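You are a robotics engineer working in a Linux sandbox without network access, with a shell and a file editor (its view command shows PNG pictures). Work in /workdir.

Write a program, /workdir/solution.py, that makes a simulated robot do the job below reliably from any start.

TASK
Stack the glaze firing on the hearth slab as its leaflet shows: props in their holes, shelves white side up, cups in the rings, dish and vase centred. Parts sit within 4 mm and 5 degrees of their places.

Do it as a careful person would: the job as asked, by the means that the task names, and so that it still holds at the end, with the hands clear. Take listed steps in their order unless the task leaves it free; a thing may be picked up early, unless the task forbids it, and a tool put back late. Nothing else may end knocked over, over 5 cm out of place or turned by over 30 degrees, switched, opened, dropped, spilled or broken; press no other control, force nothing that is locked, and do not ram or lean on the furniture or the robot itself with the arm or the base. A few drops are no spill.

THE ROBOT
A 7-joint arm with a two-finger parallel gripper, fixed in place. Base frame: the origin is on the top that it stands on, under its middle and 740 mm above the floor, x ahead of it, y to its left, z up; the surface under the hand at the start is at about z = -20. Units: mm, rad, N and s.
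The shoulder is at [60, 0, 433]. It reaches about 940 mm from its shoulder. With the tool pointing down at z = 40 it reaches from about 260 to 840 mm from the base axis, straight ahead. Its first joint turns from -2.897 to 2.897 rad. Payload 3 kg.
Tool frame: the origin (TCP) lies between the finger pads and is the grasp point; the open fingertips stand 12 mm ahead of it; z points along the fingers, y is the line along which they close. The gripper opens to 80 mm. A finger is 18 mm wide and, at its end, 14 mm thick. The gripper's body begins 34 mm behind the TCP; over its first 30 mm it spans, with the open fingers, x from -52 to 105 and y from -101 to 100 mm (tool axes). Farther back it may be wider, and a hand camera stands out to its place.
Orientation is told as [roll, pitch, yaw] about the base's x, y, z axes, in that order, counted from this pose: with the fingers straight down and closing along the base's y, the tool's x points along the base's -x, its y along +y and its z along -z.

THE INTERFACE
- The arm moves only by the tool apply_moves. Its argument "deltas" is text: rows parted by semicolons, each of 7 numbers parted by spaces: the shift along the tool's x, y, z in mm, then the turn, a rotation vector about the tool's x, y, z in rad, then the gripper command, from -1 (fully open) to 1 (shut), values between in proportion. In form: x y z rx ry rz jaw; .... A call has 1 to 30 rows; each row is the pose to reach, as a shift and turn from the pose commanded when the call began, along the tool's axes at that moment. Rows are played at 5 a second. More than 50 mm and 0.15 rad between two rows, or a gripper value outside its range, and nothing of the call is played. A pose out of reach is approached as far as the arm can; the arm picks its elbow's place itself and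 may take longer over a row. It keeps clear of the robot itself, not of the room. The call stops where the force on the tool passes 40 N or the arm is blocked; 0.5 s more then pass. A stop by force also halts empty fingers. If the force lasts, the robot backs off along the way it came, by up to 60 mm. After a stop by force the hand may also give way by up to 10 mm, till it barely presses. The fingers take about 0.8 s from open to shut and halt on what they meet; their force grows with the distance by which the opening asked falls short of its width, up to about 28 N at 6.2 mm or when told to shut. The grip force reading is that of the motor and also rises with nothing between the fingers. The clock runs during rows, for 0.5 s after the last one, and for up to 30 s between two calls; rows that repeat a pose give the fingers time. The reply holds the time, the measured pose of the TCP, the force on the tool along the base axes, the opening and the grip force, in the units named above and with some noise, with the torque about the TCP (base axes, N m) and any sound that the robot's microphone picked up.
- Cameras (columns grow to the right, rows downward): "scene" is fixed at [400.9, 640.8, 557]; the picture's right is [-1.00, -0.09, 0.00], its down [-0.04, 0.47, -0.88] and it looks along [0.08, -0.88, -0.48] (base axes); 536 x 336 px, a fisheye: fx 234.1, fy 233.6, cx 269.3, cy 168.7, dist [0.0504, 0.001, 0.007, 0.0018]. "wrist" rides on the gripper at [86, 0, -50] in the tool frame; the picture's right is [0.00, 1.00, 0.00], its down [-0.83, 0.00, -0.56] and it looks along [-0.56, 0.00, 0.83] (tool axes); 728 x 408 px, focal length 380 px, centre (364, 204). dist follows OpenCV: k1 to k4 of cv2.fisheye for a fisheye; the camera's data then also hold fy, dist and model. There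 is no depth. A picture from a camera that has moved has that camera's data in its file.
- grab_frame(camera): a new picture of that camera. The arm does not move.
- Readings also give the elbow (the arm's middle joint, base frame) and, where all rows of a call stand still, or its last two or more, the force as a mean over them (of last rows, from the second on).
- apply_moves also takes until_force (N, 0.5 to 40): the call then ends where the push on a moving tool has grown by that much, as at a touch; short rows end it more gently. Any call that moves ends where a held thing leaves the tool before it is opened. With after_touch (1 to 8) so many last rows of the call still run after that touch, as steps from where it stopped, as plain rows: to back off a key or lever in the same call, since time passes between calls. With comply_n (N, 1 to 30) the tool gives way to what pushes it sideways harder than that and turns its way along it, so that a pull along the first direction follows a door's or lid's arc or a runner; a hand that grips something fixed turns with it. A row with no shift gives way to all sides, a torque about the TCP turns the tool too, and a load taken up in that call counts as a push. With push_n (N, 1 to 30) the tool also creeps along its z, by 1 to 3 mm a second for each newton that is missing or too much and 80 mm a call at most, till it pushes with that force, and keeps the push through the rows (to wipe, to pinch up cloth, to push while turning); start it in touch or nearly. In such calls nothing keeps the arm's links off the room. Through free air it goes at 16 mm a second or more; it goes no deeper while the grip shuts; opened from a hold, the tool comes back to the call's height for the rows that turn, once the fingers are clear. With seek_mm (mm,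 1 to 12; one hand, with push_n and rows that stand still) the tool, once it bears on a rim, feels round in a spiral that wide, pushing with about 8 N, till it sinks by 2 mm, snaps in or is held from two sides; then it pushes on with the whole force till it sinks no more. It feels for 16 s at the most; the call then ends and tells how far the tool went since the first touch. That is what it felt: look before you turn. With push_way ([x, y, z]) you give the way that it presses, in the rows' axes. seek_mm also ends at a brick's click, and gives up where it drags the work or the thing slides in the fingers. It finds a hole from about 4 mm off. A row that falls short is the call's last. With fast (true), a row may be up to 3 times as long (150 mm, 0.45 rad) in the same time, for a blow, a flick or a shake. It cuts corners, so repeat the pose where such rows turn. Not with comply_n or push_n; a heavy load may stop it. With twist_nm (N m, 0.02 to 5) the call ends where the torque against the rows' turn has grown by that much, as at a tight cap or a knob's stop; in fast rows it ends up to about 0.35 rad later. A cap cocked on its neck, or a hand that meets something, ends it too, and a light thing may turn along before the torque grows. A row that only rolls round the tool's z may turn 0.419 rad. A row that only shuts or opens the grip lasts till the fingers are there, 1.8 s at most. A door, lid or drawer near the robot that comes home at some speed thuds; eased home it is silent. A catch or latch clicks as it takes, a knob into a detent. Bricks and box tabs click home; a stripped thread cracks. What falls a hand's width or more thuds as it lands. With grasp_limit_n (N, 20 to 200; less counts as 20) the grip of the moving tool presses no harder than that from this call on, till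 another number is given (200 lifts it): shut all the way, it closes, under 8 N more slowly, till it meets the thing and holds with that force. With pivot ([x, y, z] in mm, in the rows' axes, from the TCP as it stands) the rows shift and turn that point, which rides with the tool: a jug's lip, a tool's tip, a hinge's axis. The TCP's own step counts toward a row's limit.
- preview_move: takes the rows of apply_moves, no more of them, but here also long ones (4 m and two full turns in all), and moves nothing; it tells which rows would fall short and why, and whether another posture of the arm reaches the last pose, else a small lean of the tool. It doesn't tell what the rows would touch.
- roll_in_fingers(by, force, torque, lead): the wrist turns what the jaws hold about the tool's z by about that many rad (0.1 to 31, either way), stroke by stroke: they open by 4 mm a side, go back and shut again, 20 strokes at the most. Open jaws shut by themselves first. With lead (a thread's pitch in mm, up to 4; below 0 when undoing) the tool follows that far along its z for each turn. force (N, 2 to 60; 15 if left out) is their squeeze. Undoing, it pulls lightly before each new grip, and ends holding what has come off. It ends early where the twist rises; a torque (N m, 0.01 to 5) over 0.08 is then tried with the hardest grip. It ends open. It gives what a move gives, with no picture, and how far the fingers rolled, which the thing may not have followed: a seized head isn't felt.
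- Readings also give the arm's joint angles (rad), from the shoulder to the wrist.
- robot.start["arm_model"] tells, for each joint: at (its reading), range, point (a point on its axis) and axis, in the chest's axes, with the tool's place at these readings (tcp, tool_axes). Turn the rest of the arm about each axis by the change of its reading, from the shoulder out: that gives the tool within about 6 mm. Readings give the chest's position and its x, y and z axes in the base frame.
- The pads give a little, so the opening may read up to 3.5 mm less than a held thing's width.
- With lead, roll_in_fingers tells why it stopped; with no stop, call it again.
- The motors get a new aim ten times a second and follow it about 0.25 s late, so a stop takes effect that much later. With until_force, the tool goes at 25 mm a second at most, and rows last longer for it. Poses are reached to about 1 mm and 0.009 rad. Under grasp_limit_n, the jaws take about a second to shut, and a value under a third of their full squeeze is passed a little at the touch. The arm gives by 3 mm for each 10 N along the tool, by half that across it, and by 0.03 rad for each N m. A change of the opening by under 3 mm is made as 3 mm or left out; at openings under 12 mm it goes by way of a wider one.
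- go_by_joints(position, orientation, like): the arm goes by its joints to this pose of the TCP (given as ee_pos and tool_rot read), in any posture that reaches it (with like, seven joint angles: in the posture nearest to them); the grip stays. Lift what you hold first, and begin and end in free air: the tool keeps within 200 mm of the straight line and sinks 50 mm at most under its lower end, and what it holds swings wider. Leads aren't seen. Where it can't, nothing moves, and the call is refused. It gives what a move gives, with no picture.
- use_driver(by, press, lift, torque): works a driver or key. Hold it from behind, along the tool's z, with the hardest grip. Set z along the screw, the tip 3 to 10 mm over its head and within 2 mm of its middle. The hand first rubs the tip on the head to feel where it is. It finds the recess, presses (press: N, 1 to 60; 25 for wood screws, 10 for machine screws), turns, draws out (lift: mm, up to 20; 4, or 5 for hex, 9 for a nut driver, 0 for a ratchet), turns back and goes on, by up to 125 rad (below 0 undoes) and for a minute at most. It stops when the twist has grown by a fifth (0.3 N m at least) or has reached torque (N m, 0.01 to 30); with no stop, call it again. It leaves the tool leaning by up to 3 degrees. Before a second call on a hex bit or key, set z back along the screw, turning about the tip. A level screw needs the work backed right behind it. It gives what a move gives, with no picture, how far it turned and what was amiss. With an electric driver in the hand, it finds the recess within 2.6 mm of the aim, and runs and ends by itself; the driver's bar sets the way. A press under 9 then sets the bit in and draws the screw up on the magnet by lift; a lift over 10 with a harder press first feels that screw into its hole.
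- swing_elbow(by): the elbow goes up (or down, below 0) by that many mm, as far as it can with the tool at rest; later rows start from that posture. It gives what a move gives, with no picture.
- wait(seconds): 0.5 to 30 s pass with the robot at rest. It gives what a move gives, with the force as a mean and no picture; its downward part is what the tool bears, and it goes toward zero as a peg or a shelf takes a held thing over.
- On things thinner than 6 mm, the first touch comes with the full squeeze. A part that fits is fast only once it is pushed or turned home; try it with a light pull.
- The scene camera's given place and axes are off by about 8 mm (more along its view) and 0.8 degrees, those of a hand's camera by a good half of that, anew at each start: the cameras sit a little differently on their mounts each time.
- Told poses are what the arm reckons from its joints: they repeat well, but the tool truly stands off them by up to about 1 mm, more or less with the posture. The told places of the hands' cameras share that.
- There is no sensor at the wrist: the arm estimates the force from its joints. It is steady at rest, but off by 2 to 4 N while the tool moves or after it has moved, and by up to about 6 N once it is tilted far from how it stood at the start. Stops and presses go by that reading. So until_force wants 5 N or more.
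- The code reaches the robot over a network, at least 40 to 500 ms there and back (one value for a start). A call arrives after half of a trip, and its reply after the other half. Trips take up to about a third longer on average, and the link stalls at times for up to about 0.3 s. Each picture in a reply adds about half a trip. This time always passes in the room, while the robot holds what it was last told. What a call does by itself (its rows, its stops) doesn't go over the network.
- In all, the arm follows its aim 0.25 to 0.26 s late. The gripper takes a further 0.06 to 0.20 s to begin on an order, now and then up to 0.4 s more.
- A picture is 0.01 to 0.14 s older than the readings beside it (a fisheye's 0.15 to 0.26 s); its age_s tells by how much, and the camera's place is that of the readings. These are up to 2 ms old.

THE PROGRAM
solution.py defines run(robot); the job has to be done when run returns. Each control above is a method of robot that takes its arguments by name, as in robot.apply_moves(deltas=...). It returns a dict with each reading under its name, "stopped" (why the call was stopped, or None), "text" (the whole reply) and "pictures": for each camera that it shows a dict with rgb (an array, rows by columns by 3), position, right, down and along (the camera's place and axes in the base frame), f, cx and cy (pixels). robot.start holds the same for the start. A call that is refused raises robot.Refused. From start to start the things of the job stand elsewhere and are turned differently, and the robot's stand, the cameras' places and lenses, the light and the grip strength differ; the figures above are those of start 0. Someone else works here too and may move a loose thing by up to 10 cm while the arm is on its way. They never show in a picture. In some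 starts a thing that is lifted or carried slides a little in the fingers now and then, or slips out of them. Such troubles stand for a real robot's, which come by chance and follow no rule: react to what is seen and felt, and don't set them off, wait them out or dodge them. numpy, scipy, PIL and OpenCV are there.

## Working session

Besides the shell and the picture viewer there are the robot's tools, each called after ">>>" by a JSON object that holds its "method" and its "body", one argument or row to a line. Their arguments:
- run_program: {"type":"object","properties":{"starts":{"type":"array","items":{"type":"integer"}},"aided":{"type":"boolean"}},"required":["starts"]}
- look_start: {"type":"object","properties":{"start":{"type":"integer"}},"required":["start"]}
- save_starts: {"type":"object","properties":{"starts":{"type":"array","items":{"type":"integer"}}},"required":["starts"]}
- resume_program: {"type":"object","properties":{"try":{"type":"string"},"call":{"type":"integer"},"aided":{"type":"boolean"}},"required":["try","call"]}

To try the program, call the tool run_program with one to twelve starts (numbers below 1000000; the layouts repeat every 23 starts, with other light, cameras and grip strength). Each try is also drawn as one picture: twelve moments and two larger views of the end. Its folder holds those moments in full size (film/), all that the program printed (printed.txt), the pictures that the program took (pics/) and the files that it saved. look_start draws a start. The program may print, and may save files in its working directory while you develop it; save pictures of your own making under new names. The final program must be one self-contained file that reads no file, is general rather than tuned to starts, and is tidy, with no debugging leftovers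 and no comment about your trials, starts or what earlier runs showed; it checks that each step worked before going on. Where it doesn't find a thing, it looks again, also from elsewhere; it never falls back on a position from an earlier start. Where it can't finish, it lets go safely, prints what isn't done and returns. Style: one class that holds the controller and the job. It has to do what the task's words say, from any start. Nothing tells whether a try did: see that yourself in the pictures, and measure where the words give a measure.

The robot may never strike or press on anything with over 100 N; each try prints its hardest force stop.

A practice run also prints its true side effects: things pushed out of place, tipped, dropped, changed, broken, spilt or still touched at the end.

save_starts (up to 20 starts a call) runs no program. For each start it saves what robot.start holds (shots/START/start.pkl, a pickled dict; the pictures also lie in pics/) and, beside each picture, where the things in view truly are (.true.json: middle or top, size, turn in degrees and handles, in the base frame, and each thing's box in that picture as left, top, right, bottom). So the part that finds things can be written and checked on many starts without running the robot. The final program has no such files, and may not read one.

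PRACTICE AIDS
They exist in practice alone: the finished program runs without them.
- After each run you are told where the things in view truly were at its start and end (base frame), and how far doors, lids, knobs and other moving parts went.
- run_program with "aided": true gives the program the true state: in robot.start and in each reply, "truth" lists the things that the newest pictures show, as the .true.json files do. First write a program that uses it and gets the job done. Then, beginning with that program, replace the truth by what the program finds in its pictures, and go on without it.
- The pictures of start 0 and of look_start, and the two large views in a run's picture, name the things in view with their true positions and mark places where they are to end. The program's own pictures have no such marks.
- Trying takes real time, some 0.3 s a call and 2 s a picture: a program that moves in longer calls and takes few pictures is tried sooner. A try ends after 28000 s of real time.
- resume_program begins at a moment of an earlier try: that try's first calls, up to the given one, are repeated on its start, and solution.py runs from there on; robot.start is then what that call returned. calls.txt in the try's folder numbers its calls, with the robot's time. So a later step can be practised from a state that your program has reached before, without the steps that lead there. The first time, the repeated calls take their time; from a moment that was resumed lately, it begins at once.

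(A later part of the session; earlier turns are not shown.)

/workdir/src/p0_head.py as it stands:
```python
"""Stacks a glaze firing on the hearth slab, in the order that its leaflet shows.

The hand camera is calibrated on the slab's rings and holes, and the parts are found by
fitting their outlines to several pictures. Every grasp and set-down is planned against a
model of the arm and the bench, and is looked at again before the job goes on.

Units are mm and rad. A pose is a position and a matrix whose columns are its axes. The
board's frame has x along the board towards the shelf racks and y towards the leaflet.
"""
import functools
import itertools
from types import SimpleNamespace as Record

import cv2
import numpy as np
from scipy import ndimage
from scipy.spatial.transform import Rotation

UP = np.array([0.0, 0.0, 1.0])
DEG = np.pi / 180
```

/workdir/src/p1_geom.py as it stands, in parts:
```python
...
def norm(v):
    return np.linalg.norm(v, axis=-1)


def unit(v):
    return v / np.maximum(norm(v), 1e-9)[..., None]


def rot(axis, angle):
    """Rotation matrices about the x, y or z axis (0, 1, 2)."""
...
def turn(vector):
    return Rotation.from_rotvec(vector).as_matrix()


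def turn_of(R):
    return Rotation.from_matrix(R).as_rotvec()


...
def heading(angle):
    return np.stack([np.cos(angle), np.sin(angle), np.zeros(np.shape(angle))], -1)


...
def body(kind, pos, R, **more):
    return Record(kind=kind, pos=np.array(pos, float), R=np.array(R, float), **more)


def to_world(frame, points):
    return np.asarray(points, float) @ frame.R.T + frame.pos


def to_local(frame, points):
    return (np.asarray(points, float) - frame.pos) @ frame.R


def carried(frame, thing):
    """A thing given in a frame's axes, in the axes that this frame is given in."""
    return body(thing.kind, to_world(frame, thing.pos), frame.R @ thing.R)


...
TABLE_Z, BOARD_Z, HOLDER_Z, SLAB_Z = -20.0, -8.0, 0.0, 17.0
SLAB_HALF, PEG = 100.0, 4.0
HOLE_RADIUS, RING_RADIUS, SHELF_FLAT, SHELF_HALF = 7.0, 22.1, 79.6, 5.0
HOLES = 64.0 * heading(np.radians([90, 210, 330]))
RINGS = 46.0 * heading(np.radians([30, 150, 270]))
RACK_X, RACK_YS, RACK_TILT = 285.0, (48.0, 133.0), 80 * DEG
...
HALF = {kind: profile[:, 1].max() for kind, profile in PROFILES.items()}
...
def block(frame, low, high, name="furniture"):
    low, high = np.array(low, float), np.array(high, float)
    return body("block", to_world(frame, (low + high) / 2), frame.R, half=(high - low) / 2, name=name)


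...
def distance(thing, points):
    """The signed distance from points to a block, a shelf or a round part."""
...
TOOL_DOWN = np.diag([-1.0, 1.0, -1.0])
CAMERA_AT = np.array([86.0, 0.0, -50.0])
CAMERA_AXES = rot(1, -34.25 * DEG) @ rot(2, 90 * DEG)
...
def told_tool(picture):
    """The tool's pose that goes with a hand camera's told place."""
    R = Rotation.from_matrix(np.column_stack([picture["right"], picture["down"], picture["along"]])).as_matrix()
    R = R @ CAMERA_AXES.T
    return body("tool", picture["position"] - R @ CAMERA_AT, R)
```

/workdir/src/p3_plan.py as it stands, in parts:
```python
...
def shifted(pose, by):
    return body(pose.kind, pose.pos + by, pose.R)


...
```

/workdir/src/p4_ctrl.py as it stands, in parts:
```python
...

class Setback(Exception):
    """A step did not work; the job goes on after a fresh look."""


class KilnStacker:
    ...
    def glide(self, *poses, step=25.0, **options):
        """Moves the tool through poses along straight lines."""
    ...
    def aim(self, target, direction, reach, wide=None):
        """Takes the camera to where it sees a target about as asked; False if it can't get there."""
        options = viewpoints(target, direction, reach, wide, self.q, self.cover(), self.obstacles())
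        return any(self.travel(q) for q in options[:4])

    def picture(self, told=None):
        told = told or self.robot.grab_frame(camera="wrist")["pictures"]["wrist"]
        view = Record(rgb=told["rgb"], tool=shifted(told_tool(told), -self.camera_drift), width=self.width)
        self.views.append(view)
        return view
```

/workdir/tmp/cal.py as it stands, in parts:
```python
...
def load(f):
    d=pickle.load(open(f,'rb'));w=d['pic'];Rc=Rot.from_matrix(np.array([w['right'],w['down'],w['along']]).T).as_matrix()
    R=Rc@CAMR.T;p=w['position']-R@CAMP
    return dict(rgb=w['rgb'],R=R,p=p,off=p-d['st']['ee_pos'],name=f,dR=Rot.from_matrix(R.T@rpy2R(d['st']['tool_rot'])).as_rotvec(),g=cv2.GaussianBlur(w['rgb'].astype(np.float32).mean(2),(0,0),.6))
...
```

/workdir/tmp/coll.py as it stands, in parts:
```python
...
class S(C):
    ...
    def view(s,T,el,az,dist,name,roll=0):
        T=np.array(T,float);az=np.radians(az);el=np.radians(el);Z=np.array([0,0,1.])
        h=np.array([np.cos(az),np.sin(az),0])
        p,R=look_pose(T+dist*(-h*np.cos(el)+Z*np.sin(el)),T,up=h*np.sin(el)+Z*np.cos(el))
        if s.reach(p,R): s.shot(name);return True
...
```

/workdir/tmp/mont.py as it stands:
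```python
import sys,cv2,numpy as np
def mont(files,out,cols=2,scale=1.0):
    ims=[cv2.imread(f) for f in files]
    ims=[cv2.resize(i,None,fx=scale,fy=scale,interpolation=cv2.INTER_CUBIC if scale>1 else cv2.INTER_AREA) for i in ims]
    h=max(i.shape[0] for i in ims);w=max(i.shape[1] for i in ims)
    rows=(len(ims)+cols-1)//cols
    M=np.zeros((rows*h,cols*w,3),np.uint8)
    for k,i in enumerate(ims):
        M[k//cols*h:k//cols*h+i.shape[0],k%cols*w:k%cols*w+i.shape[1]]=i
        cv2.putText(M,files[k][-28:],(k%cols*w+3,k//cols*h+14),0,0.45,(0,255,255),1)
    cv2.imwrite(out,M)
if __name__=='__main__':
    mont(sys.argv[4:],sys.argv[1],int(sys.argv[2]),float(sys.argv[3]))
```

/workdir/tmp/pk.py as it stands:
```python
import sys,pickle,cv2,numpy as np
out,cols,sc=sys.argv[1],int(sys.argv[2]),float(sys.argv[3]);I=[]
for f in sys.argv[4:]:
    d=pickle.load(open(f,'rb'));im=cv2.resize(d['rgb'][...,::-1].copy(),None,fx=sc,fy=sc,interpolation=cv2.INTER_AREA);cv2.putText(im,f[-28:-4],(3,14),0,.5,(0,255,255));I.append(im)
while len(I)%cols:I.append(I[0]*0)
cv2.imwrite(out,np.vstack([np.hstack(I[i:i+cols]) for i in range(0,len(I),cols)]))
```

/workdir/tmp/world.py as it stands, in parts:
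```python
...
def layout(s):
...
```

>>> {"method": "resume_program", "body": {
  "try": "010_start0",
  "call": 139,
  "aided": true
}}

```text
start 0: the program ran to its end; ended at 200 s after 13 calls; force stops 0; side effects: none; picture: runs/011_start0/film.png
truly, at the start (base frame, mm): tall kiln prop middle [678.0, 402.0, -7.0], turned -39.0 degrees; tall kiln prop middle [556.0, 420.0, 31.0], turned 7.0 degrees; tall kiln prop middle [344.0, 621.0, 31.0], turned 10.0 degrees; glazed sake cup middle [521.0, 57.0, 12.0], turned 126.0 degrees; glazed sake cup middle [607.0, 9.0, 12.0], turned -141.0 degrees; glazed sake cup middle [682.0, 168.0, 12.0], turned -147.0 degrees; kiln shelf middle [302.0, 422.0, 71.0], turned 141.0 degrees; short kiln prop middle [607.0, 386.0, 19.0], turned -50.0 degrees; short kiln prop middle [460.0, 619.0, -7.0], turned -47.0 degrees; short kiln prop middle [341.0, 470.0, 19.0], turned -134.0 degrees; glazed salt dish middle [779.0, 206.0, 7.0], turned 41.0 degrees; kiln shelf middle [242.0, 362.0, 71.0], turned 141.0 degrees; glazed posy vase middle [769.0, 10.0, 33.0], turned -84.0 degrees; shipping label middle [81.0, 601.0, 55.0], turned 135.0 degrees; label feeder middle [54.0, 574.0, 18.0], turned 135.0 degrees; fern stamp middle [196.0, 653.0, -8.0], turned 131.0 degrees
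truly, at the end (base frame, mm): tall kiln prop middle [521.0, 316.0, 52.0], turned -19.0 degrees; tall kiln prop middle [491.0, 209.0, 52.0], turned -7.0 degrees; tall kiln prop middle [600.0, 238.0, 52.0], turned -35.0 degrees; glazed sake cup middle [570.0, 287.0, 37.0], turned -150.0 degrees; glazed sake cup middle [550.0, 210.0, 37.0], turned 134.0 degrees; glazed sake cup middle [493.0, 266.0, 37.0], turned -122.0 degrees; kiln shelf middle [302.0, 422.0, 71.0], turned 141.0 degrees; short kiln prop middle [607.0, 386.0, 19.0], turned -50.0 degrees; short kiln prop middle [460.0, 619.0, -7.0], turned -47.0 degrees; short kiln prop middle [341.0, 470.0, 19.0], turned -134.0 degrees; glazed salt dish middle [779.0, 206.0, 7.0], turned 41.0 degrees; kiln shelf middle [538.0, 255.0, 92.0], turned -105.0 degrees; glazed posy vase middle [769.0, 10.0, 33.0], turned -84.0 degrees; hearth slab middle [534.0, 251.0, 5.0], turned 135.0 degrees; kiln board middle [537.0, 255.0, 1.0], turned 135.0 degrees; leaflet middle [485.0, -106.0, 113.0], turned 136.0 degrees
 191.9 open      F[-4.8  0.  -1.4] w22.2  
(array([-0.4 ,  2.44,  8.  ]), 7, -105.0)
 193.2 open      F[-5.1  1.1 -1.7] w33.8  
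 194.3 open      F[-4.6  1.3 -1.4] w46.6  
(array([0.6 , 0.44, 2.  ]), 1, -105.0)
 195.4 open      F[-4.4  1.5 -1.1] w51.8  
 196.4 open      F[-4.1  2.   0.3] w58.0  
(array([0.6 , 0.44, 0.  ]), 0, -105.0)
 197.5 open      F[-4.1  1.9  0.3] w64.0  
 198.4 open      F[-4.   2.   0.3] w68.0  
(array([0.6 , 0.44, 0.  ]), 0, -105.0)
 199.9 back      F[-2.4  3.9  0.1] w68.0  
(array([0.6 , 0.44, 0.  ]), 0, -105.0)
```

```bash
cd /workdir; python3 tmp/mont.py tmp/m1.png 4 0.55 shots/{1,10,11,12,13,14,15,16,17,18,19,20,21,22,23,46}/pics/000_wrist.png; python3 - <<'EOF'
import pickle,numpy as np
for s in list(range(25))+[46]:
    st=pickle.load(open(f'/workdir/shots/{s}/start.pkl','rb'));w=st['pictures']['wrist'];print(s,st['ee_pos'],w['f'],w['cx'],w['rgb'].shape[:2],end=' | ' if s%2==0 else '\n')
EOF
```

```text
0 [192.0, 519.3, 294.6] 380.4 364.0 (408, 728) | 1 [473.5, -104.2, 285.2] 380.4 364.0 (408, 728)
2 [490.6, 269.9, 317.7] 380.4 364.0 (408, 728) | 3 [488.0, 275.4, 256.3] 380.4 364.0 (408, 728)
4 [287.3, 391.2, 306.6] 380.4 364.0 (408, 728) | 5 [369.9, 281.6, 298.6] 380.4 364.0 (408, 728)
6 [208.9, 503.7, 288.2] 380.4 364.0 (408, 728) | 7 [331.5, 354.0, 246.9] 380.4 364.0 (408, 728)
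8 [434.7, 353.2, 334.1] 380.4 364.0 (408, 728) | 9 [514.8, 218.7, 319.1] 380.4 364.0 (408, 728)
10 [335.4, 389.3, 325.5] 380.4 364.0 (408, 728) | 11 [332.8, 305.2, 256.3] 380.4 364.0 (408, 728)
12 [461.0, -55.2, 308.4] 380.4 364.0 (408, 728) | 13 [247.3, 395.0, 296.1] 380.4 364.0 (408, 728)
14 [259.9, 492.3, 277.6] 380.4 364.0 (408, 728) | 15 [377.6, 368.0, 344.4] 380.4 364.0 (408, 728)
16 [515.5, 219.2, 282.4] 380.4 364.0 (408, 728) | 17 [375.3, 242.8, 239.0] 380.4 364.0 (408, 728)
18 [195.2, 388.5, 279.8] 380.4 364.0 (408, 728) | 19 [351.3, 266.8, 290.6] 380.4 364.0 (408, 728)
20 [398.0, 303.6, 301.9] 380.4 364.0 (408, 728) | 21 [482.0, 55.2, 336.4] 380.4 364.0 (408, 728)
22 [516.3, 216.0, 313.7] 380.4 364.0 (408, 728) | 23 [238.4, 503.3, 269.9] 380.4 364.0 (408, 728)
24 [423.0, 237.2, 247.9] 380.4 364.0 (408, 728) | 46 [263.7, 317.1, 291.4] 380.4 364.0 (408, 728) | 
```

View /workdir/tmp/m1.png

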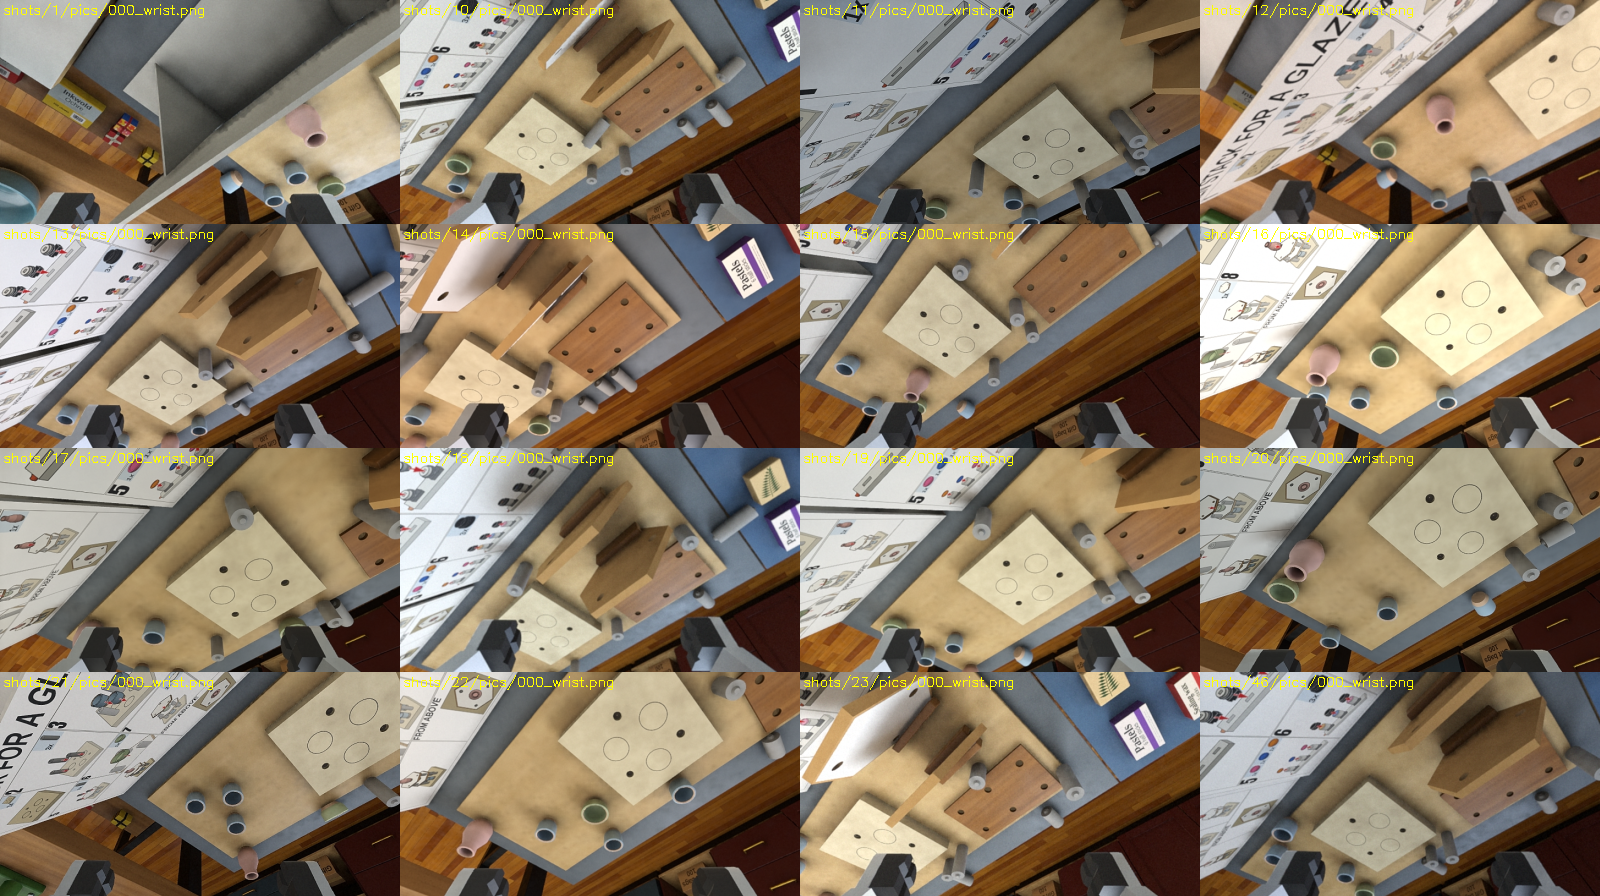

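```bash
cd /workdir; cat > src/p2_vision.py <<'EOF'

# ---------------------------------------------------------------- seeing

STEP, LINE = 0, 1


def camera_of(view, mount):
    """A picture's camera, with the mount's error: a shift, a turn and a change of focal length."""
    return body("camera", to_world(view.tool, CAMERA_AT + mount[:3]), view.tool.R @ CAMERA_AXES @ turn(mount[3:6]),
                f=view.f + mount[6], centre=view.centre)


def project(camera, points):
    p = to_local(camera, points)
    return np.where(p[..., 2:] > 15, p[..., :2] / np.maximum(p[..., 2:], 15) * camera.f + camera.centre, -1e4)


def in_frame(camera, pixels, border=2):
    return (np.abs(pixels - camera.centre) < camera.centre - border).all(-1)


def sample(image, pixels):
    pixels = pixels.astype(np.float32)
    return cv2.remap(image, pixels[..., 0], pixels[..., 1], cv2.INTER_LINEAR, borderMode=cv2.BORDER_REPLICATE)


def fingers(view):
    """The fingers as they stood in a picture, as blocks."""
    half = view.width / 2
    return [block(view.tool, [-x, min(a, b), low], [x, max(a, b), high], "finger")
            for x, thick, low, high in ((10, 16, -8, 13), (11, 22, -20, 3), (12, 28, -40, -10))
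            for a, b in ((half - 1.5, half + thick), (1.5 - half, -half - thick))]


def prisms(thing):
    """A thing as convex pieces: pairs of parallel faces, given by normals, middles and half gaps."""
    if thing.kind == "block":
        return [(np.eye(3), np.zeros(3), thing.half)]
    if thing.kind == "shelf":
        return [(np.vstack([heading(np.arange(3) * 60 * DEG), UP]), np.zeros(4), np.r_[[SHELF_FLAT] * 3, SHELF_HALF])]
    half = HALF[thing.kind]
    pieces = {"tall": [(4 - half, half - 4, 13.5), (-half, half, 5)], "cup": [(-half, half, 22)],
              "short": [(4 - half, half - 4, 13.5), (-half, half, 5)], "dish": [(-half, half, 28.5)],
              "vase": [(-half, 12, 27), (12, half, 18)]}[thing.kind]
    normals = np.vstack([heading(np.arange(4) * 45 * DEG), UP])
    return [(normals, np.r_[np.zeros(4), (low + high) / 2], np.r_[[radius] * 4, (high - low) / 2])
            for low, high, radius in pieces]


def first_hit(origin, rays, things, grow=0.0):
    """How many lengths each ray goes before it meets one of the things, and which that is (-1: none)."""
    lengths, which = np.full(rays.shape[:-1], np.inf), np.full(rays.shape[:-1], -1)
    for index, thing in enumerate(things):
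        more = grow if thing.kind != "block" or thing.name == "finger" else 0
        for normals, middles, halves in prisms(thing):
            slope = np.moveaxis(rays @ (thing.R @ normals.T), -1, 0) + 1e-9
            shape = (-1,) + (1,) * (rays.ndim - 1)
            centre = (middles - normals @ to_local(thing, origin)).reshape(shape) / slope
            spread = (halves + more).reshape(shape) / np.abs(slope)
            enter, leave = (centre - spread).max(0), (centre + spread).min(0)
            hit = (enter < leave) & (enter > 0) & (enter < lengths)
            lengths[hit], which[hit] = enter[hit], index
    return lengths, which


def in_sight(view, camera, points, others, grow=1.5):
    rays = points - camera.pos
    lengths, _ = first_hit(camera.pos, rays, others + fingers(view), grow)
    return in_frame(camera, project(camera, points)) & (lengths > 1 - 1.5 / norm(rays))


def circle(centre, radius, count):
    """Points on a level circle and its directions there."""
    angles = np.arange(count) * 2 * np.pi / count
    return centre + radius * heading(angles), heading(angles + np.pi / 2)


def segment(a, b, count):
    return a + np.linspace(0.06, 0.94, count)[:, None] * (b - a), np.tile(unit(b - a), (count, 1))


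def slab_marks(eye):
    corners = SLAB_HALF * np.sqrt(2) * heading((45 + 90 * np.arange(5)) * DEG)
    return ([(*circle(centre, RING_RADIUS, 28), LINE) for centre in RINGS]
            + [(*circle(centre, HOLE_RADIUS, 14), STEP) for centre in HOLES]
            + [(*segment(a, b, 14), STEP) for a, b in zip(corners, corners[1:])])


def outline(thing, camera):
    """The edges that a camera should see of a thing: points and directions in its axes, and their types."""
    marks = slab_marks(to_local(thing, camera.pos))
    points, directions, types = zip(*marks)
    return np.vstack(points), np.vstack(directions), np.repeat(types, [len(p) for p in points])


def find_edges(view, camera, thing, others, reach):
    """Looks across a thing's expected edges, so many mm to both sides, for the edges in a picture."""
    points, directions, types = outline(thing, camera)
    world = to_world(thing, points)
    seen = in_sight(view, camera, world, others)
    if seen.sum() < 6:
        return None
    points, world, types = points[seen], world[seen], types[seen]
    pixels = project(camera, world)
    along = unit(project(camera, world + 0.1 * directions[seen] @ thing.R.T) - pixels)
    across = along[:, ::-1] * [1, -1]
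    scale = camera.f / np.median(to_local(camera, world)[:, 2])
    span = max(reach * scale, 2.0)
    offsets = np.arange(-np.ceil(span) - 2, np.ceil(span) + 2.1, 0.5)
    line = pixels[:, None] + offsets[:, None] * across[:, None]
    profile = np.mean([sample(view.tone, line + side * along[:, None]) for side in (-1.3, 0, 1.3)], 0)
    step = norm(profile[:, 6:-2] - profile[:, 2:-6])
    grey = profile[..., 0]
    dip = 0.6 * np.minimum(grey[:, :-8], grey[:, 8:]) + 0.2 * (grey[:, :-8] + grey[:, 8:]) - grey[:, 4:-4]
    response = np.where((types == LINE)[:, None], dip, step)
    offsets = offsets[4:-4]
    peaks = (response[:, 1:-1] >= response[:, :-2]) & (response[:, 1:-1] > response[:, 2:])
    merit = peaks * np.sqrt(np.maximum(response[:, 1:-1], 0)) * np.exp(-0.7 * (offsets[1:-1] / span) ** 2)
    best, rows = merit.argmax(1) + 1, np.arange(len(points))
    before, peak, after = (response[rows, best + k] for k in (-1, 0, 1))
    offset = offsets[best] + 0.25 * np.clip((after - before) / np.maximum(2 * peak - before - after, 1e-6), -1, 1)
    return Record(view=view, points=points, across=across, pixels=pixels + offset[:, None] * across, scale=scale,
                  weight=np.clip(peak / view.grain - 1.5, 0, 2) / 2 * (merit.max(1) > 0), types=types)


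def fit(thing, views, mount, others, slack, reaches, axes=np.eye(3), mount_slack=None):
    """Moves a thing, and the camera's mount if it is given slack, till its edges lie on those seen.

    `slack` tells how far it may shift along and turn about each of `axes`. The result holds the
    thing, the mount, how many edge points were in sight and the share of them that was met.
    """
    slack = np.array(slack if mount_slack is None else [*slack, *mount_slack], float)

    def apply(x):
        x = x * slack
        moved = body(thing.kind, thing.pos + axes @ x[:3], turn(axes @ x[3:6]) @ thing.R)
        return moved, mount if mount_slack is None else mount + x[6:]

    def misses(x, found):
        moved, mounted = apply(x)
        return np.concatenate([((project(camera_of(e.view, mounted), to_world(moved, e.points)) - e.pixels)
                                * e.across).sum(1) for e in found])

    x, met, found = np.zeros(len(slack)), np.zeros(0), []
    for reach in reaches:
        moved, mounted = apply(x)
        found = [find_edges(view, camera_of(view, mounted), moved, others, reach) for view in views]
        found = [edges for edges in found if edges]
        if not found:
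            break
        weight = np.concatenate([edges.weight for edges in found])
        scale = np.concatenate([np.full(len(edges.points), edges.scale) for edges in found])
        miss = misses(x, found)
        J = np.array([misses(x + 1e-3 * e, found) - miss for e in np.eye(len(x))]).T / 1e-3
        change = np.zeros(len(x))
        for soft in (0.6, 0.4, 0.25, 0.2, 0.2):
            width = np.maximum(soft * reach * scale, 0.6)
            w = weight / (1 + ((miss + J @ change) / width) ** 2) ** 2 / (1 + width ** 2)
            change = -np.linalg.solve(J.T @ (J * w[:, None]) + np.eye(len(x)), J.T @ (w * miss) + x)
        x += change
        met = weight * (np.abs(miss + J @ change) < np.maximum(0.6 * scale, 1.0))
    moved, mounted = apply(x)
    return Record(thing=moved, mount=mounted, count=len(met), share=met.mean() if len(met) else 0.0, edges=found,
                  met=met)


def develop(view):
    """Adds a picture's tones (lightness and two colour differences) and the grain of their steps."""
    rgb = np.sqrt(cv2.GaussianBlur(view.rgb.astype(np.float32), (0, 0), 0.6) + 4)
    view.tone = rgb @ np.array([[1 / 3, 1 / 3, 1 / 3], [0.9, 0, -0.9], [-0.45, 0.9, -0.45]], np.float32).T
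    view.grain = max(np.percentile(norm(view.tone[::3, 2:] - view.tone[::3, :-2]), 35), 0.03)
    return view


def spot_slab(view, mount):
    """The slab's pose as its rings and holes show in one picture, or None."""
    camera, pitch = camera_of(view, mount), 2.0
    grey = view.tone[..., 0] ** 2
    dark = np.minimum(1 - grey / cv2.morphologyEx(grey, cv2.MORPH_CLOSE, np.ones((25, 25))), 0.25)
    ticks = np.arange(-300, 301) * pitch
    middle = camera.pos + 200 * camera.R[:, 2]
    plane = np.stack(np.broadcast_arrays(middle[0] + ticks, middle[1] + ticks[:, None], SLAB_Z), -1)
    plan = sample(cv2.GaussianBlur(dark, (0, 0), 1), project(camera, plane)) * in_sight(view, camera, plane, [], 5)
    plan = cv2.GaussianBlur(plan, (0, 0), 0.8) + 0.01 * np.random.default_rng(0).random(plan.shape, np.float32)
    patch = plane[262:339, 262:339] - plane[300, 300]
    best = (0.4, None, None)
    for yaw in np.arange(0, 120, 4) * DEG:
        p = (patch @ rot(2, yaw))[..., None, :]
        marks = (0.6 * np.exp(-((norm(p - RINGS) - RING_RADIUS) / 3.5) ** 2) + (norm(p - HOLES) < 7.5)).sum(-1)
        _, score, _, (column, row) = cv2.minMaxLoc(cv2.matchTemplate(plan, marks.astype(np.float32), cv2.TM_CCOEFF_NORMED))
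        best = max(best, (score, plane[row + 38, column + 38], yaw), key=lambda entry: entry[0])
    if best[1] is None:
        return None
    fits = [fit(body("slab", best[1], rot(2, best[2] + third * 120 * DEG)), [view], mount, [],
                (10, 10, 15, 0.02, 0.02, 0.1), (5, 3, 2, 1.5)) for third in range(3)]
    found = max(fits, key=lambda f: f.met.sum())
    print(round(best[0],2),[(round(f.share,2),f.count) for f in fits],end=' ')
    if found.share < 0.5 or found.count < 90:
        return None
    yaw = np.arctan2(found.thing.R[1, 0], found.thing.R[0, 0])
    return body("slab", [*found.thing.pos[:2], SLAB_Z], rot(2, yaw))
EOF
cat >> tmp/world.py <<'EOF'
def start_view(s):
    st=pickle.load(open(f'/workdir/shots/{s}/start.pkl','rb'));w=st['pictures']['wrist']
    return develop(Record(rgb=w['rgb'],tool=body('tool',st['ee_pos'],told_tool(w).R),width=80,f=w['f'],centre=np.array([363.5,203.5])))
EOF
cat > tmp/t9.py <<'EOF'
from world import *
for s in list(range(25))+[46]:
    v=start_view(s);t=time.time();r=spot_slab(v,np.zeros(7));b,sl,P=layout(s)
    print(s,r and (r.pos-sl.pos,round(turn_of(r.R@sl.R.T)[2]/DEG,1)),'%.2f %.1fs'%(v.grain,time.time()-t))
EOF
python3 tmp/t9.py
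```

```text
0 None 0.09 0.5s
1 None 0.09 0.5s
0.76 [(np.float32(0.67), 182), (np.float32(0.82), 182), (np.float32(0.65), 182)] 2 (array([-7.27, -5.11,  0.  ]), np.float64(0.3)) 0.09 0.5s
0.78 [(np.float32(0.73), 178), (np.float32(0.87), 176), (np.float32(0.72), 178)] 3 (array([7.89, 1.92, 0.  ]), np.float64(0.1)) 0.07 0.5s
0.67 [(np.float32(0.72), 182), (np.float32(0.84), 182), (np.float32(0.73), 182)] 4 (array([-1.23, -0.97,  0.  ]), np.float64(-0.1)) 0.07 0.5s
0.79 [(np.float32(0.71), 182), (np.float32(0.85), 182), (np.float32(0.71), 182)] 5 (array([-1.32,  5.91,  0.  ]), np.float64(0.1)) 0.05 0.5s
0.8 [(np.float32(0.7), 182), (np.float32(0.84), 182), (np.float32(0.71), 182)] 6 (array([ 1.17, -6.27,  0.  ]), np.float64(-0.1)) 0.08 0.5s
0.73 [(np.float32(0.78), 176), (np.float32(0.87), 176), (np.float32(0.77), 174)] 7 (array([-0.95, -2.78,  0.  ]), np.float64(-0.0)) 0.05 0.5s
0.71 [(np.float32(0.78), 166), (np.float32(0.88), 170), (np.float32(0.76), 167)] 8 (array([ 1.3 , -0.06,  0.  ]), np.float64(-0.2)) 0.09 0.5s
0.76 [(np.float32(0.77), 166), (np.float32(0.89), 168), (np.float32(0.77), 166)] 9 (array([5.66, 0.3 , 0.  ]), np.float64(-0.3)) 0.07 0.5s
0.65 [(np.float32(0.72), 179), (np.float32(0.83), 181), (np.float32(0.72), 179)] 10 (array([-0.73,  0.27,  0.  ]), np.float64(-0.4)) 0.12 0.5s
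0.75 [(np.float32(0.76), 177), (np.float32(0.88), 178), (np.float32(0.76), 176)] 11 (array([7.7 , 1.48, 0.  ]), np.float64(-0.2)) 0.07 0.5s
0.67 [(np.float32(0.76), 143), (np.float32(0.84), 143), (np.float32(0.76), 145)] 12 (array([ 8.68, -4.26,  0.  ]), np.float64(-0.2)) 0.09 0.5s
0.7 [(np.float32(0.73), 182), (np.float32(0.83), 180), (np.float32(0.73), 181)] 13 (array([ 5.56, -4.49,  0.  ]), np.float64(-0.5)) 0.08 0.5s
14 None 0.07 0.4s
0.71 [(np.float32(0.73), 182), (np.float32(0.86), 182), (np.float32(0.71), 182)] 15 (array([4.61, 0.62, 0.  ]), np.float64(0.0)) 0.10 0.5s
0.81 [(np.float32(0.72), 182), (np.float32(0.86), 182), (np.float32(0.72), 182)] 16 (array([0.54, 4.33, 0.  ]), np.float64(0.1)) 0.05 0.5s
0.77 [(np.float32(0.73), 179), (np.float32(0.86), 182), (np.float32(0.73), 178)] 17 (array([3.17, 1.5 , 0.  ]), np.float64(0.2)) 0.05 0.5s
0.51 [(np.float32(0.7), 149), (np.float32(0.8), 149), (np.float32(0.7), 149)] 18 (array([-3.62,  0.93,  0.  ]), np.float64(0.3)) 0.10 0.5s
0.74 [(np.float32(0.73), 182), (np.float32(0.85), 182), (np.float32(0.74), 182)] 19 (array([ 4.23, -1.4 ,  0.  ]), np.float64(0.3)) 0.06 0.5s
0.7 [(np.float32(0.74), 180), (np.float32(0.87), 176), (np.float32(0.73), 180)] 20 (array([-5.89, -1.28,  0.  ]), np.float64(-0.3)) 0.05 0.5s
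0.75 [(np.float32(0.8), 166), (np.float32(0.88), 161), (np.float32(0.8), 165)] 21 (array([ 2.57, -1.16,  0.  ]), np.float64(-0.2)) 0.09 0.5s
0.71 [(np.float32(0.74), 177), (np.float32(0.85), 176), (np.float32(0.73), 177)] 22 (array([ 1.01, -1.19,  0.  ]), np.float64(-0.2)) 0.07 0.5s
23 None 0.12 0.5s
0.63 [(np.float32(0.72), 182), (np.float32(0.86), 182), (np.float32(0.73), 182)] 24 (array([-3.5 , -1.95,  0.  ]), np.float64(0.3)) 0.10 0.5s
0.75 [(np.float32(0.7), 182), (np.float32(0.82), 182), (np.float32(0.69), 182)] 46 (array([-0.5 ,  6.29,  0.  ]), np.float64(0.1)) 0.11 0.5s
```

```bash
cd /workdir; sed -i '/print(round(best\[0\],2)/d' src/p2_vision.py; python3 - <<'EOF'
p='/workdir/src/p4_ctrl.py';s=open(p).read()
s=s.replace('''        view = Record(rgb=told["rgb"], tool=shifted(told_tool(told), -self.camera_drift), width=self.width)
        self.views.append(view)
        return view
''','''        return develop(Record(rgb=told["rgb"], tool=shifted(told_tool(told), -self.camera_drift), width=self.width,
                              f=told["f"], centre=np.array([told["cx"], told["cy"]]) - 0.5))

    # ------------------------------------------------------------ looking

    def find_slab(self):
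        """Looks round from a safe height till the slab shows."""
        found = spot_slab(self.picture(self.robot.start["pictures"]["wrist"]), self.mount)
        self.glide(shifted(self.tool, max(SAFE_Z - self.tool.pos[2], 0) * UP), step=40)
        first = last = np.arctan2(self.tool.pos[1], self.tool.pos[0])
        yaw = 0.0
        for radius, aside in itertools.product((400, 520), np.radians([0, 35, -35, 70, -70, 110, -110])):
            if found:
                break
            bearing = np.clip(first + aside, -1.6, 2.4)
            shares = np.linspace(0, 1, int(abs(bearing - last) / 0.3) + 2)[1:]
            self.glide(*[body("tool", radius * heading(last + share * (bearing - last)) + SAFE_Z * UP,
                              rot(2, yaw + share * (bearing - yaw)) @ TOOL_DOWN) for share in shares], step=45)
            last = yaw = bearing
            found = spot_slab(self.picture(), self.mount)
        if not found:
            raise Setback("the hearth slab is nowhere in sight")
        self.slab, self.board = found, body("board", found.pos * [1, 1, 0], found.R)

    def look_from(self, spots):
        """Pictures of places on the board, each given as a target, a direction and a distance."""
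        views = []
        for target, direction, reach, wide in spots:
            wide = None if wide is None else self.board.R[:, wide]
            if self.aim(to_world(self.board, target), self.board.R @ direction, reach, wide):
                views.append(self.picture())
        return views
''')
s=s.replace('''

class Setback''','''
SAFE_Z = 350.0
# Views in the board's frame: a target, the way to look, the distance and the axis that lies across the picture.
SLAB_VIEWS = [((0, 0, 17), (-0.6, -0.2, -1), 260, 1), ((0, 0, 17), (0, -0.6, -1), 220, 0),
              ((0, 0, 17), (0.6, 0, -1), 240, 1), ((0, 0, 17), (0, 0.5, -1), 200, 0)]
BENCH_VIEWS = ([((x, -20, 0), (0, 0.4, -1), 340, 0) for x in (-320, -100, 130, 340)]
               + [((380, -80, 0), (-0.3, 0, -1), 330, 1), ((230, 30, 0), (0.7, 0, -1), 320, 1)]
               + [((x, -100, 0), (0, -0.45, -1), 340, 0) for x in (340, 130, -100, -320)])


class Setback''')
open(p,'w').write(s)
EOF
cat > tmp/dev_lib.py <<'EOF'

import pickle,time
np.set_printoptions(precision=2,suppress=True,linewidth=170)
class Spy:
    def __init__(s,r): s.r=r;s.start=r.start;s.Refused=r.Refused;s.last=r.start;s.truth=r.start.get('truth')
    def go_by_joints(s,**k):
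        try: s.last=s.r.go_by_joints(**k);return s.last
        except s.r.Refused as e: print('REFUSED',np.array(s.last['joint angles']),np.array(k['like']),str(e)[:90]);raise
    def apply_moves(s,**k): s.last=s.r.apply_moves(**k);return s.last
    def wait(s,**k): s.last=s.r.wait(**k);return s.last
    def grab_frame(s,**k):
        o=s.r.grab_frame(**k);s.truth=o.get('truth');return o
class Dev(KilnStacker):
    n=0
    def picture(s,told=None):
        v=super().picture(told)
        pickle.dump(dict(rgb=v.rgb,pos=v.tool.pos,R=v.tool.R,width=v.width,truth=s.robot.truth,t=s.robot.last['t']),open('v%03d.pkl'%s.n,'wb'));v.n=s.n;s.n+=1
        return v
EOF
cat > tmp/r.py <<'EOF'
def run(robot):
    t0=time.time();d=Dev(Spy(robot));d.find_slab();n=d.n
    d.parts=[carried(d.board,body('shelf',[285,y,71.3],rot(0,80*DEG)@rot(2,-90*DEG))) for y in RACK_YS]+[block(d.board,[-480,-260,-60],[500,180,85])]
    A=d.look_from(SLAB_VIEWS);B=d.look_from(BENCH_VIEWS)
    print(n,len(A),len(B),'real %.0f cpu %.0f'%(time.time()-t0,time.process_time()))
EOF
cat > mk.sh <<'EOF'
#!/bin/sh
cd /workdir; cat src/p0_head.py src/p1_geom.py src/p2_vision.py src/p3_plan.py src/p4_ctrl.py "$@" > solution.py; python3 -c "import solution"
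EOF
chmod +x mk.sh; ./mk.sh tmp/dev_lib.py tmp/r.py
```

```text
(no output)
```

>>> {"method": "run_program", "body": {
  "starts": [0,1,2,10],
  "aided": true
}}

```text
start 0: the program ran to its end; ended at 51 s after 35 calls; force stops 0; side effects: none; picture: runs/012_start0/film.png
truly, at the start (base frame, mm): tall kiln prop middle [678.0, 402.0, -7.0], turned -39.0 degrees; tall kiln prop middle [556.0, 420.0, 31.0], turned 7.0 degrees; tall kiln prop middle [344.0, 621.0, 31.0], turned 10.0 degrees; glazed sake cup middle [521.0, 57.0, 12.0], turned 126.0 degrees; glazed sake cup middle [607.0, 9.0, 12.0], turned -141.0 degrees; glazed sake cup middle [682.0, 168.0, 12.0], turned -147.0 degrees; kiln shelf middle [302.0, 422.0, 71.0], turned 141.0 degrees; short kiln prop middle [607.0, 386.0, 19.0], turned -50.0 degrees; short kiln prop middle [460.0, 619.0, -7.0], turned -47.0 degrees; short kiln prop middle [341.0, 470.0, 19.0], turned -134.0 degrees; glazed salt dish middle [779.0, 206.0, 7.0], turned 41.0 degrees; kiln shelf middle [242.0, 362.0, 71.0], turned 141.0 degrees; glazed posy vase middle [769.0, 10.0, 33.0], turned -84.0 degrees; shipping label middle [81.0, 601.0, 55.0], turned 135.0 degrees; label feeder middle [54.0, 574.0, 18.0], turned 135.0 degrees; fern stamp middle [196.0, 653.0, -8.0], turned 131.0 degrees
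truly, at the end (base frame, mm): tall kiln prop middle [678.0, 402.0, -7.0], turned -39.0 degrees; tall kiln prop middle [556.0, 420.0, 31.0], turned 7.0 degrees; tall kiln prop middle [344.0, 621.0, 31.0], turned 10.0 degrees; glazed sake cup middle [521.0, 57.0, 12.0], turned 126.0 degrees; glazed sake cup middle [607.0, 9.0, 12.0], turned -141.0 degrees; glazed sake cup middle [682.0, 168.0, 12.0], turned -147.0 degrees; kiln shelf middle [302.0, 422.0, 71.0], turned 141.0 degrees; short kiln prop middle [607.0, 386.0, 19.0], turned -50.0 degrees; short kiln prop middle [460.0, 619.0, -7.0], turned -47.0 degrees; short kiln prop middle [341.0, 470.0, 19.0], turned -134.0 degrees; glazed salt dish middle [779.0, 206.0, 7.0], turned 41.0 degrees; kiln shelf middle [242.0, 362.0, 71.0], turned 141.0 degrees; glazed posy vase middle [769.0, 10.0, 33.0], turned -84.0 degrees; leaflet middle [485.0, -106.0, 113.0], turned 136.0 degrees; hearth slab middle [534.0, 251.0, 5.0], turned 135.0 degrees; kiln board middle [537.0, 255.0, 1.0], turned 135.0 degrees
4 4 10 real 148 cpu 5

start 1: the program ran to its end; ended at 55 s after 33 calls; force stops 0; side effects: none; picture: runs/012_start1/film.png
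truly, at the start (base frame, mm): tall kiln prop middle [585.0, 456.0, 31.0], turned 10.0 degrees; tall kiln prop middle [524.0, 500.0, 31.0], turned -94.0 degrees; tall kiln prop middle [270.0, 693.0, -7.0], turned 45.0 degrees; glazed sake cup middle [846.0, 74.0, 12.0], turned -66.0 degrees; glazed sake cup middle [764.0, 106.0, 12.0], turned -155.0 degrees; glazed sake cup middle [810.0, -26.0, 0.0], turned 45.0 degrees; kiln shelf middle [302.0, 493.0, 71.0], turned 141.0 degrees; short kiln prop middle [626.0, 413.0, 19.0], turned 148.0 degrees; short kiln prop middle [340.0, 728.0, -5.0], turned 44.0 degrees; short kiln prop middle [454.0, 698.0, -7.0], turned 135.0 degrees; glazed salt dish middle [817.0, 204.0, 7.0], turned -108.0 degrees; kiln shelf middle [242.0, 433.0, 71.0], turned 141.0 degrees; glazed posy vase middle [615.0, 81.0, 33.0], turned 95.0 degrees; leaflet middle [494.0, -30.0, 113.0], turned 136.0 degrees; badge bowl middle [672.0, -403.0, 131.0], turned 45.0 degrees
truly, at the end (base frame, mm): tall kiln prop middle [585.0, 456.0, 31.0], turned 10.0 degrees; tall kiln prop middle [524.0, 500.0, 31.0], turned -94.0 degrees; tall kiln prop middle [270.0, 693.0, -7.0], turned 45.0 degrees; glazed sake cup middle [846.0, 74.0, 12.0], turned -66.0 degrees; glazed sake cup middle [764.0, 106.0, 12.0], turned -155.0 degrees; glazed sake cup middle [810.0, -26.0, 0.0], turned 45.0 degrees; kiln shelf middle [302.0, 493.0, 71.0], turned 141.0 degrees; short kiln prop middle [626.0, 413.0, 19.0], turned 148.0 degrees; short kiln prop middle [340.0, 728.0, -5.0], turned 44.0 degrees; short kiln prop middle [454.0, 698.0, -7.0], turned 135.0 degrees; glazed salt dish middle [817.0, 204.0, 7.0], turned -108.0 degrees; kiln shelf middle [242.0, 433.0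, 71.0], turned 141.0 degrees; glazed posy vase middle [615.0, 81.0, 33.0], turned 95.0 degrees; leaflet middle [494.0, -30.0, 113.0], turned 136.0 degrees; hearth slab middle [534.0, 322.0, 5.0], turned 135.0 degrees; kiln board middle [537.0, 325.0, 1.0], turned 135.0 degrees
3 4 10 real 150 cpu 4

start 2: the program ran to its end; ended at 45 s after 29 calls; force stops 0; side effects: none; picture: runs/012_start2/film.png
truly, at the start (base frame, mm): tall kiln prop middle [627.0, 516.0, -5.0], turned -46.0 degrees; tall kiln prop middle [434.0, 425.0, 26.0], turned 29.0 degrees; tall kiln prop middle [581.0, 407.0, 31.0], turned 39.0 degrees; glazed sake cup middle [750.0, 201.0, 12.0], turned 52.0 degrees; glazed sake cup middle [813.0, 123.0, 12.0], turned 102.0 degrees; glazed sake cup middle [864.0, 175.0, 12.0], turned 20.0 degrees; kiln shelf middle [372.0, 422.0, 71.0], turned 141.0 degrees; short kiln prop middle [492.0, 660.0, -7.0], turned -45.0 degrees; short kiln prop middle [506.0, 342.0, 19.0], turned 158.0 degrees; short kiln prop middle [408.0, 469.0, 19.0], turned -176.0 degrees; glazed salt dish middle [655.0, 29.0, 7.0], turned -117.0 degrees; kiln shelf middle [312.0, 362.0, 71.0], turned 141.0 degrees; glazed posy vase middle [834.0, 4.0, 33.0], turned -109.0 degrees; hearth slab middle [605.0, 251.0, 5.0], turned 135.0 degrees; kiln board middle [608.0, 254.0, 1.0], turned 135.0 degrees; leaflet middle [252.0, 209.0, 113.0], turned 135.0 degrees
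truly, at the end (base frame, mm): tall kiln prop middle [627.0, 516.0, -5.0], turned -46.0 degrees; tall kiln prop middle [434.0, 425.0, 26.0], turned 29.0 degrees; tall kiln prop middle [581.0, 407.0, 31.0], turned 39.0 degrees; glazed sake cup middle [750.0, 201.0, 12.0], turned 52.0 degrees; glazed sake cup middle [813.0, 123.0, 12.0], turned 102.0 degrees; glazed sake cup middle [864.0, 175.0, 12.0], turned 20.0 degrees; kiln shelf middle [372.0, 422.0, 71.0], turned 141.0 degrees; short kiln prop middle [492.0, 660.0, -7.0], turned -45.0 degrees; short kiln prop middle [506.0, 342.0, 19.0], turned 158.0 degrees; short kiln prop middle [408.0, 469.0, 19.0], turned -176.0 degrees; glazed salt dish middle [655.0, 29.0, 7.0], turned -117.0 degrees; kiln shelf middle [312.0, 362.0, 71.0], turned 141.0 degrees; glazed posy vase middle [834.0, 4.0, 33.0], turned -109.0 degrees; bag sealer cord middle [1148.0, -107.0, 124.0]; leaflet middle [557.0, -110.0, 113.0], turned 133.0 degrees; hearth slab middle [605.0, 251.0, 5.0], turned 135.0 degrees
1 4 10 real 128 cpu 3

start 10: the program ran to its end; ended at 38 s after 29 calls; force stops 0; side effects: none; picture: runs/012_start10/film.png
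truly, at the start (base frame, mm): tall kiln prop middle [553.0, 379.0, 19.0], turned 110.0 degrees; tall kiln prop middle [626.0, 449.0, 31.0], turned 167.0 degrees; tall kiln prop middle [515.0, 656.0, -7.0], turned -44.0 degrees; glazed sake cup middle [742.0, -3.0, 12.0], turned 57.0 degrees; glazed sake cup middle [787.0, 53.0, 12.0], turned -101.0 degrees; glazed sake cup middle [903.0, 101.0, 12.0], turned -168.0 degrees; kiln shelf middle [372.0, 422.0, 71.0], turned 141.0 degrees; short kiln prop middle [694.0, 368.0, 19.0], turned -98.0 degrees; short kiln prop middle [557.0, 594.0, -7.0], turned 136.0 degrees; short kiln prop middle [408.0, 640.0, 1.0], turned 162.0 degrees; glazed salt dish middle [666.0, 25.0, 7.0], turned -63.0 degrees; kiln shelf middle [312.0, 362.0, 71.0], turned 141.0 degrees; glazed posy vase middle [856.0, -38.0, 33.0], turned 130.0 degrees; leaflet middle [252.0, 209.0, 113.0], turned 135.0 degrees; fern stamp middle [267.0, 653.0, -8.0], turned 131.0 degrees; kiln board middle [608.0, 254.0, 1.0], turned 135.0 degrees
truly, at the end (base frame, mm): tall kiln prop middle [553.0, 379.0, 19.0], turned 110.0 degrees; tall kiln prop middle [626.0, 449.0, 31.0], turned 167.0 degrees; tall kiln prop middle [515.0, 656.0, -7.0], turned -44.0 degrees; glazed sake cup middle [742.0, -3.0, 12.0], turned 57.0 degrees; glazed sake cup middle [787.0, 53.0, 12.0], turned -101.0 degrees; glazed sake cup middle [903.0, 101.0, 12.0], turned -168.0 degrees; kiln shelf middle [372.0, 422.0, 71.0], turned 141.0 degrees; short kiln prop middle [694.0, 368.0, 19.0], turned -98.0 degrees; short kiln prop middle [557.0, 594.0, -7.0], turned 136.0 degrees; short kiln prop middle [408.0, 640.0, 1.0], turned 162.0 degrees; glazed salt dish middle [666.0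, 25.0, 7.0], turned -63.0 degrees; kiln shelf middle [312.0, 362.0, 71.0], turned 141.0 degrees; glazed posy vase middle [856.0, -38.0, 33.0], turned 130.0 degrees; leaflet middle [563.0, -102.0, 113.0], turned 135.0 degrees; hearth slab middle [605.0, 251.0, 5.0], turned 135.0 degrees; kiln board middle [608.0, 254.0, 1.0], turned 135.0 degrees
1 4 10 real 110 cpu 3
```

```bash
cd /workdir; python3 tmp/pk.py tmp/m1.png 3 0.75 runs/012_start2/v*.pkl
```

```text
(no output)
```

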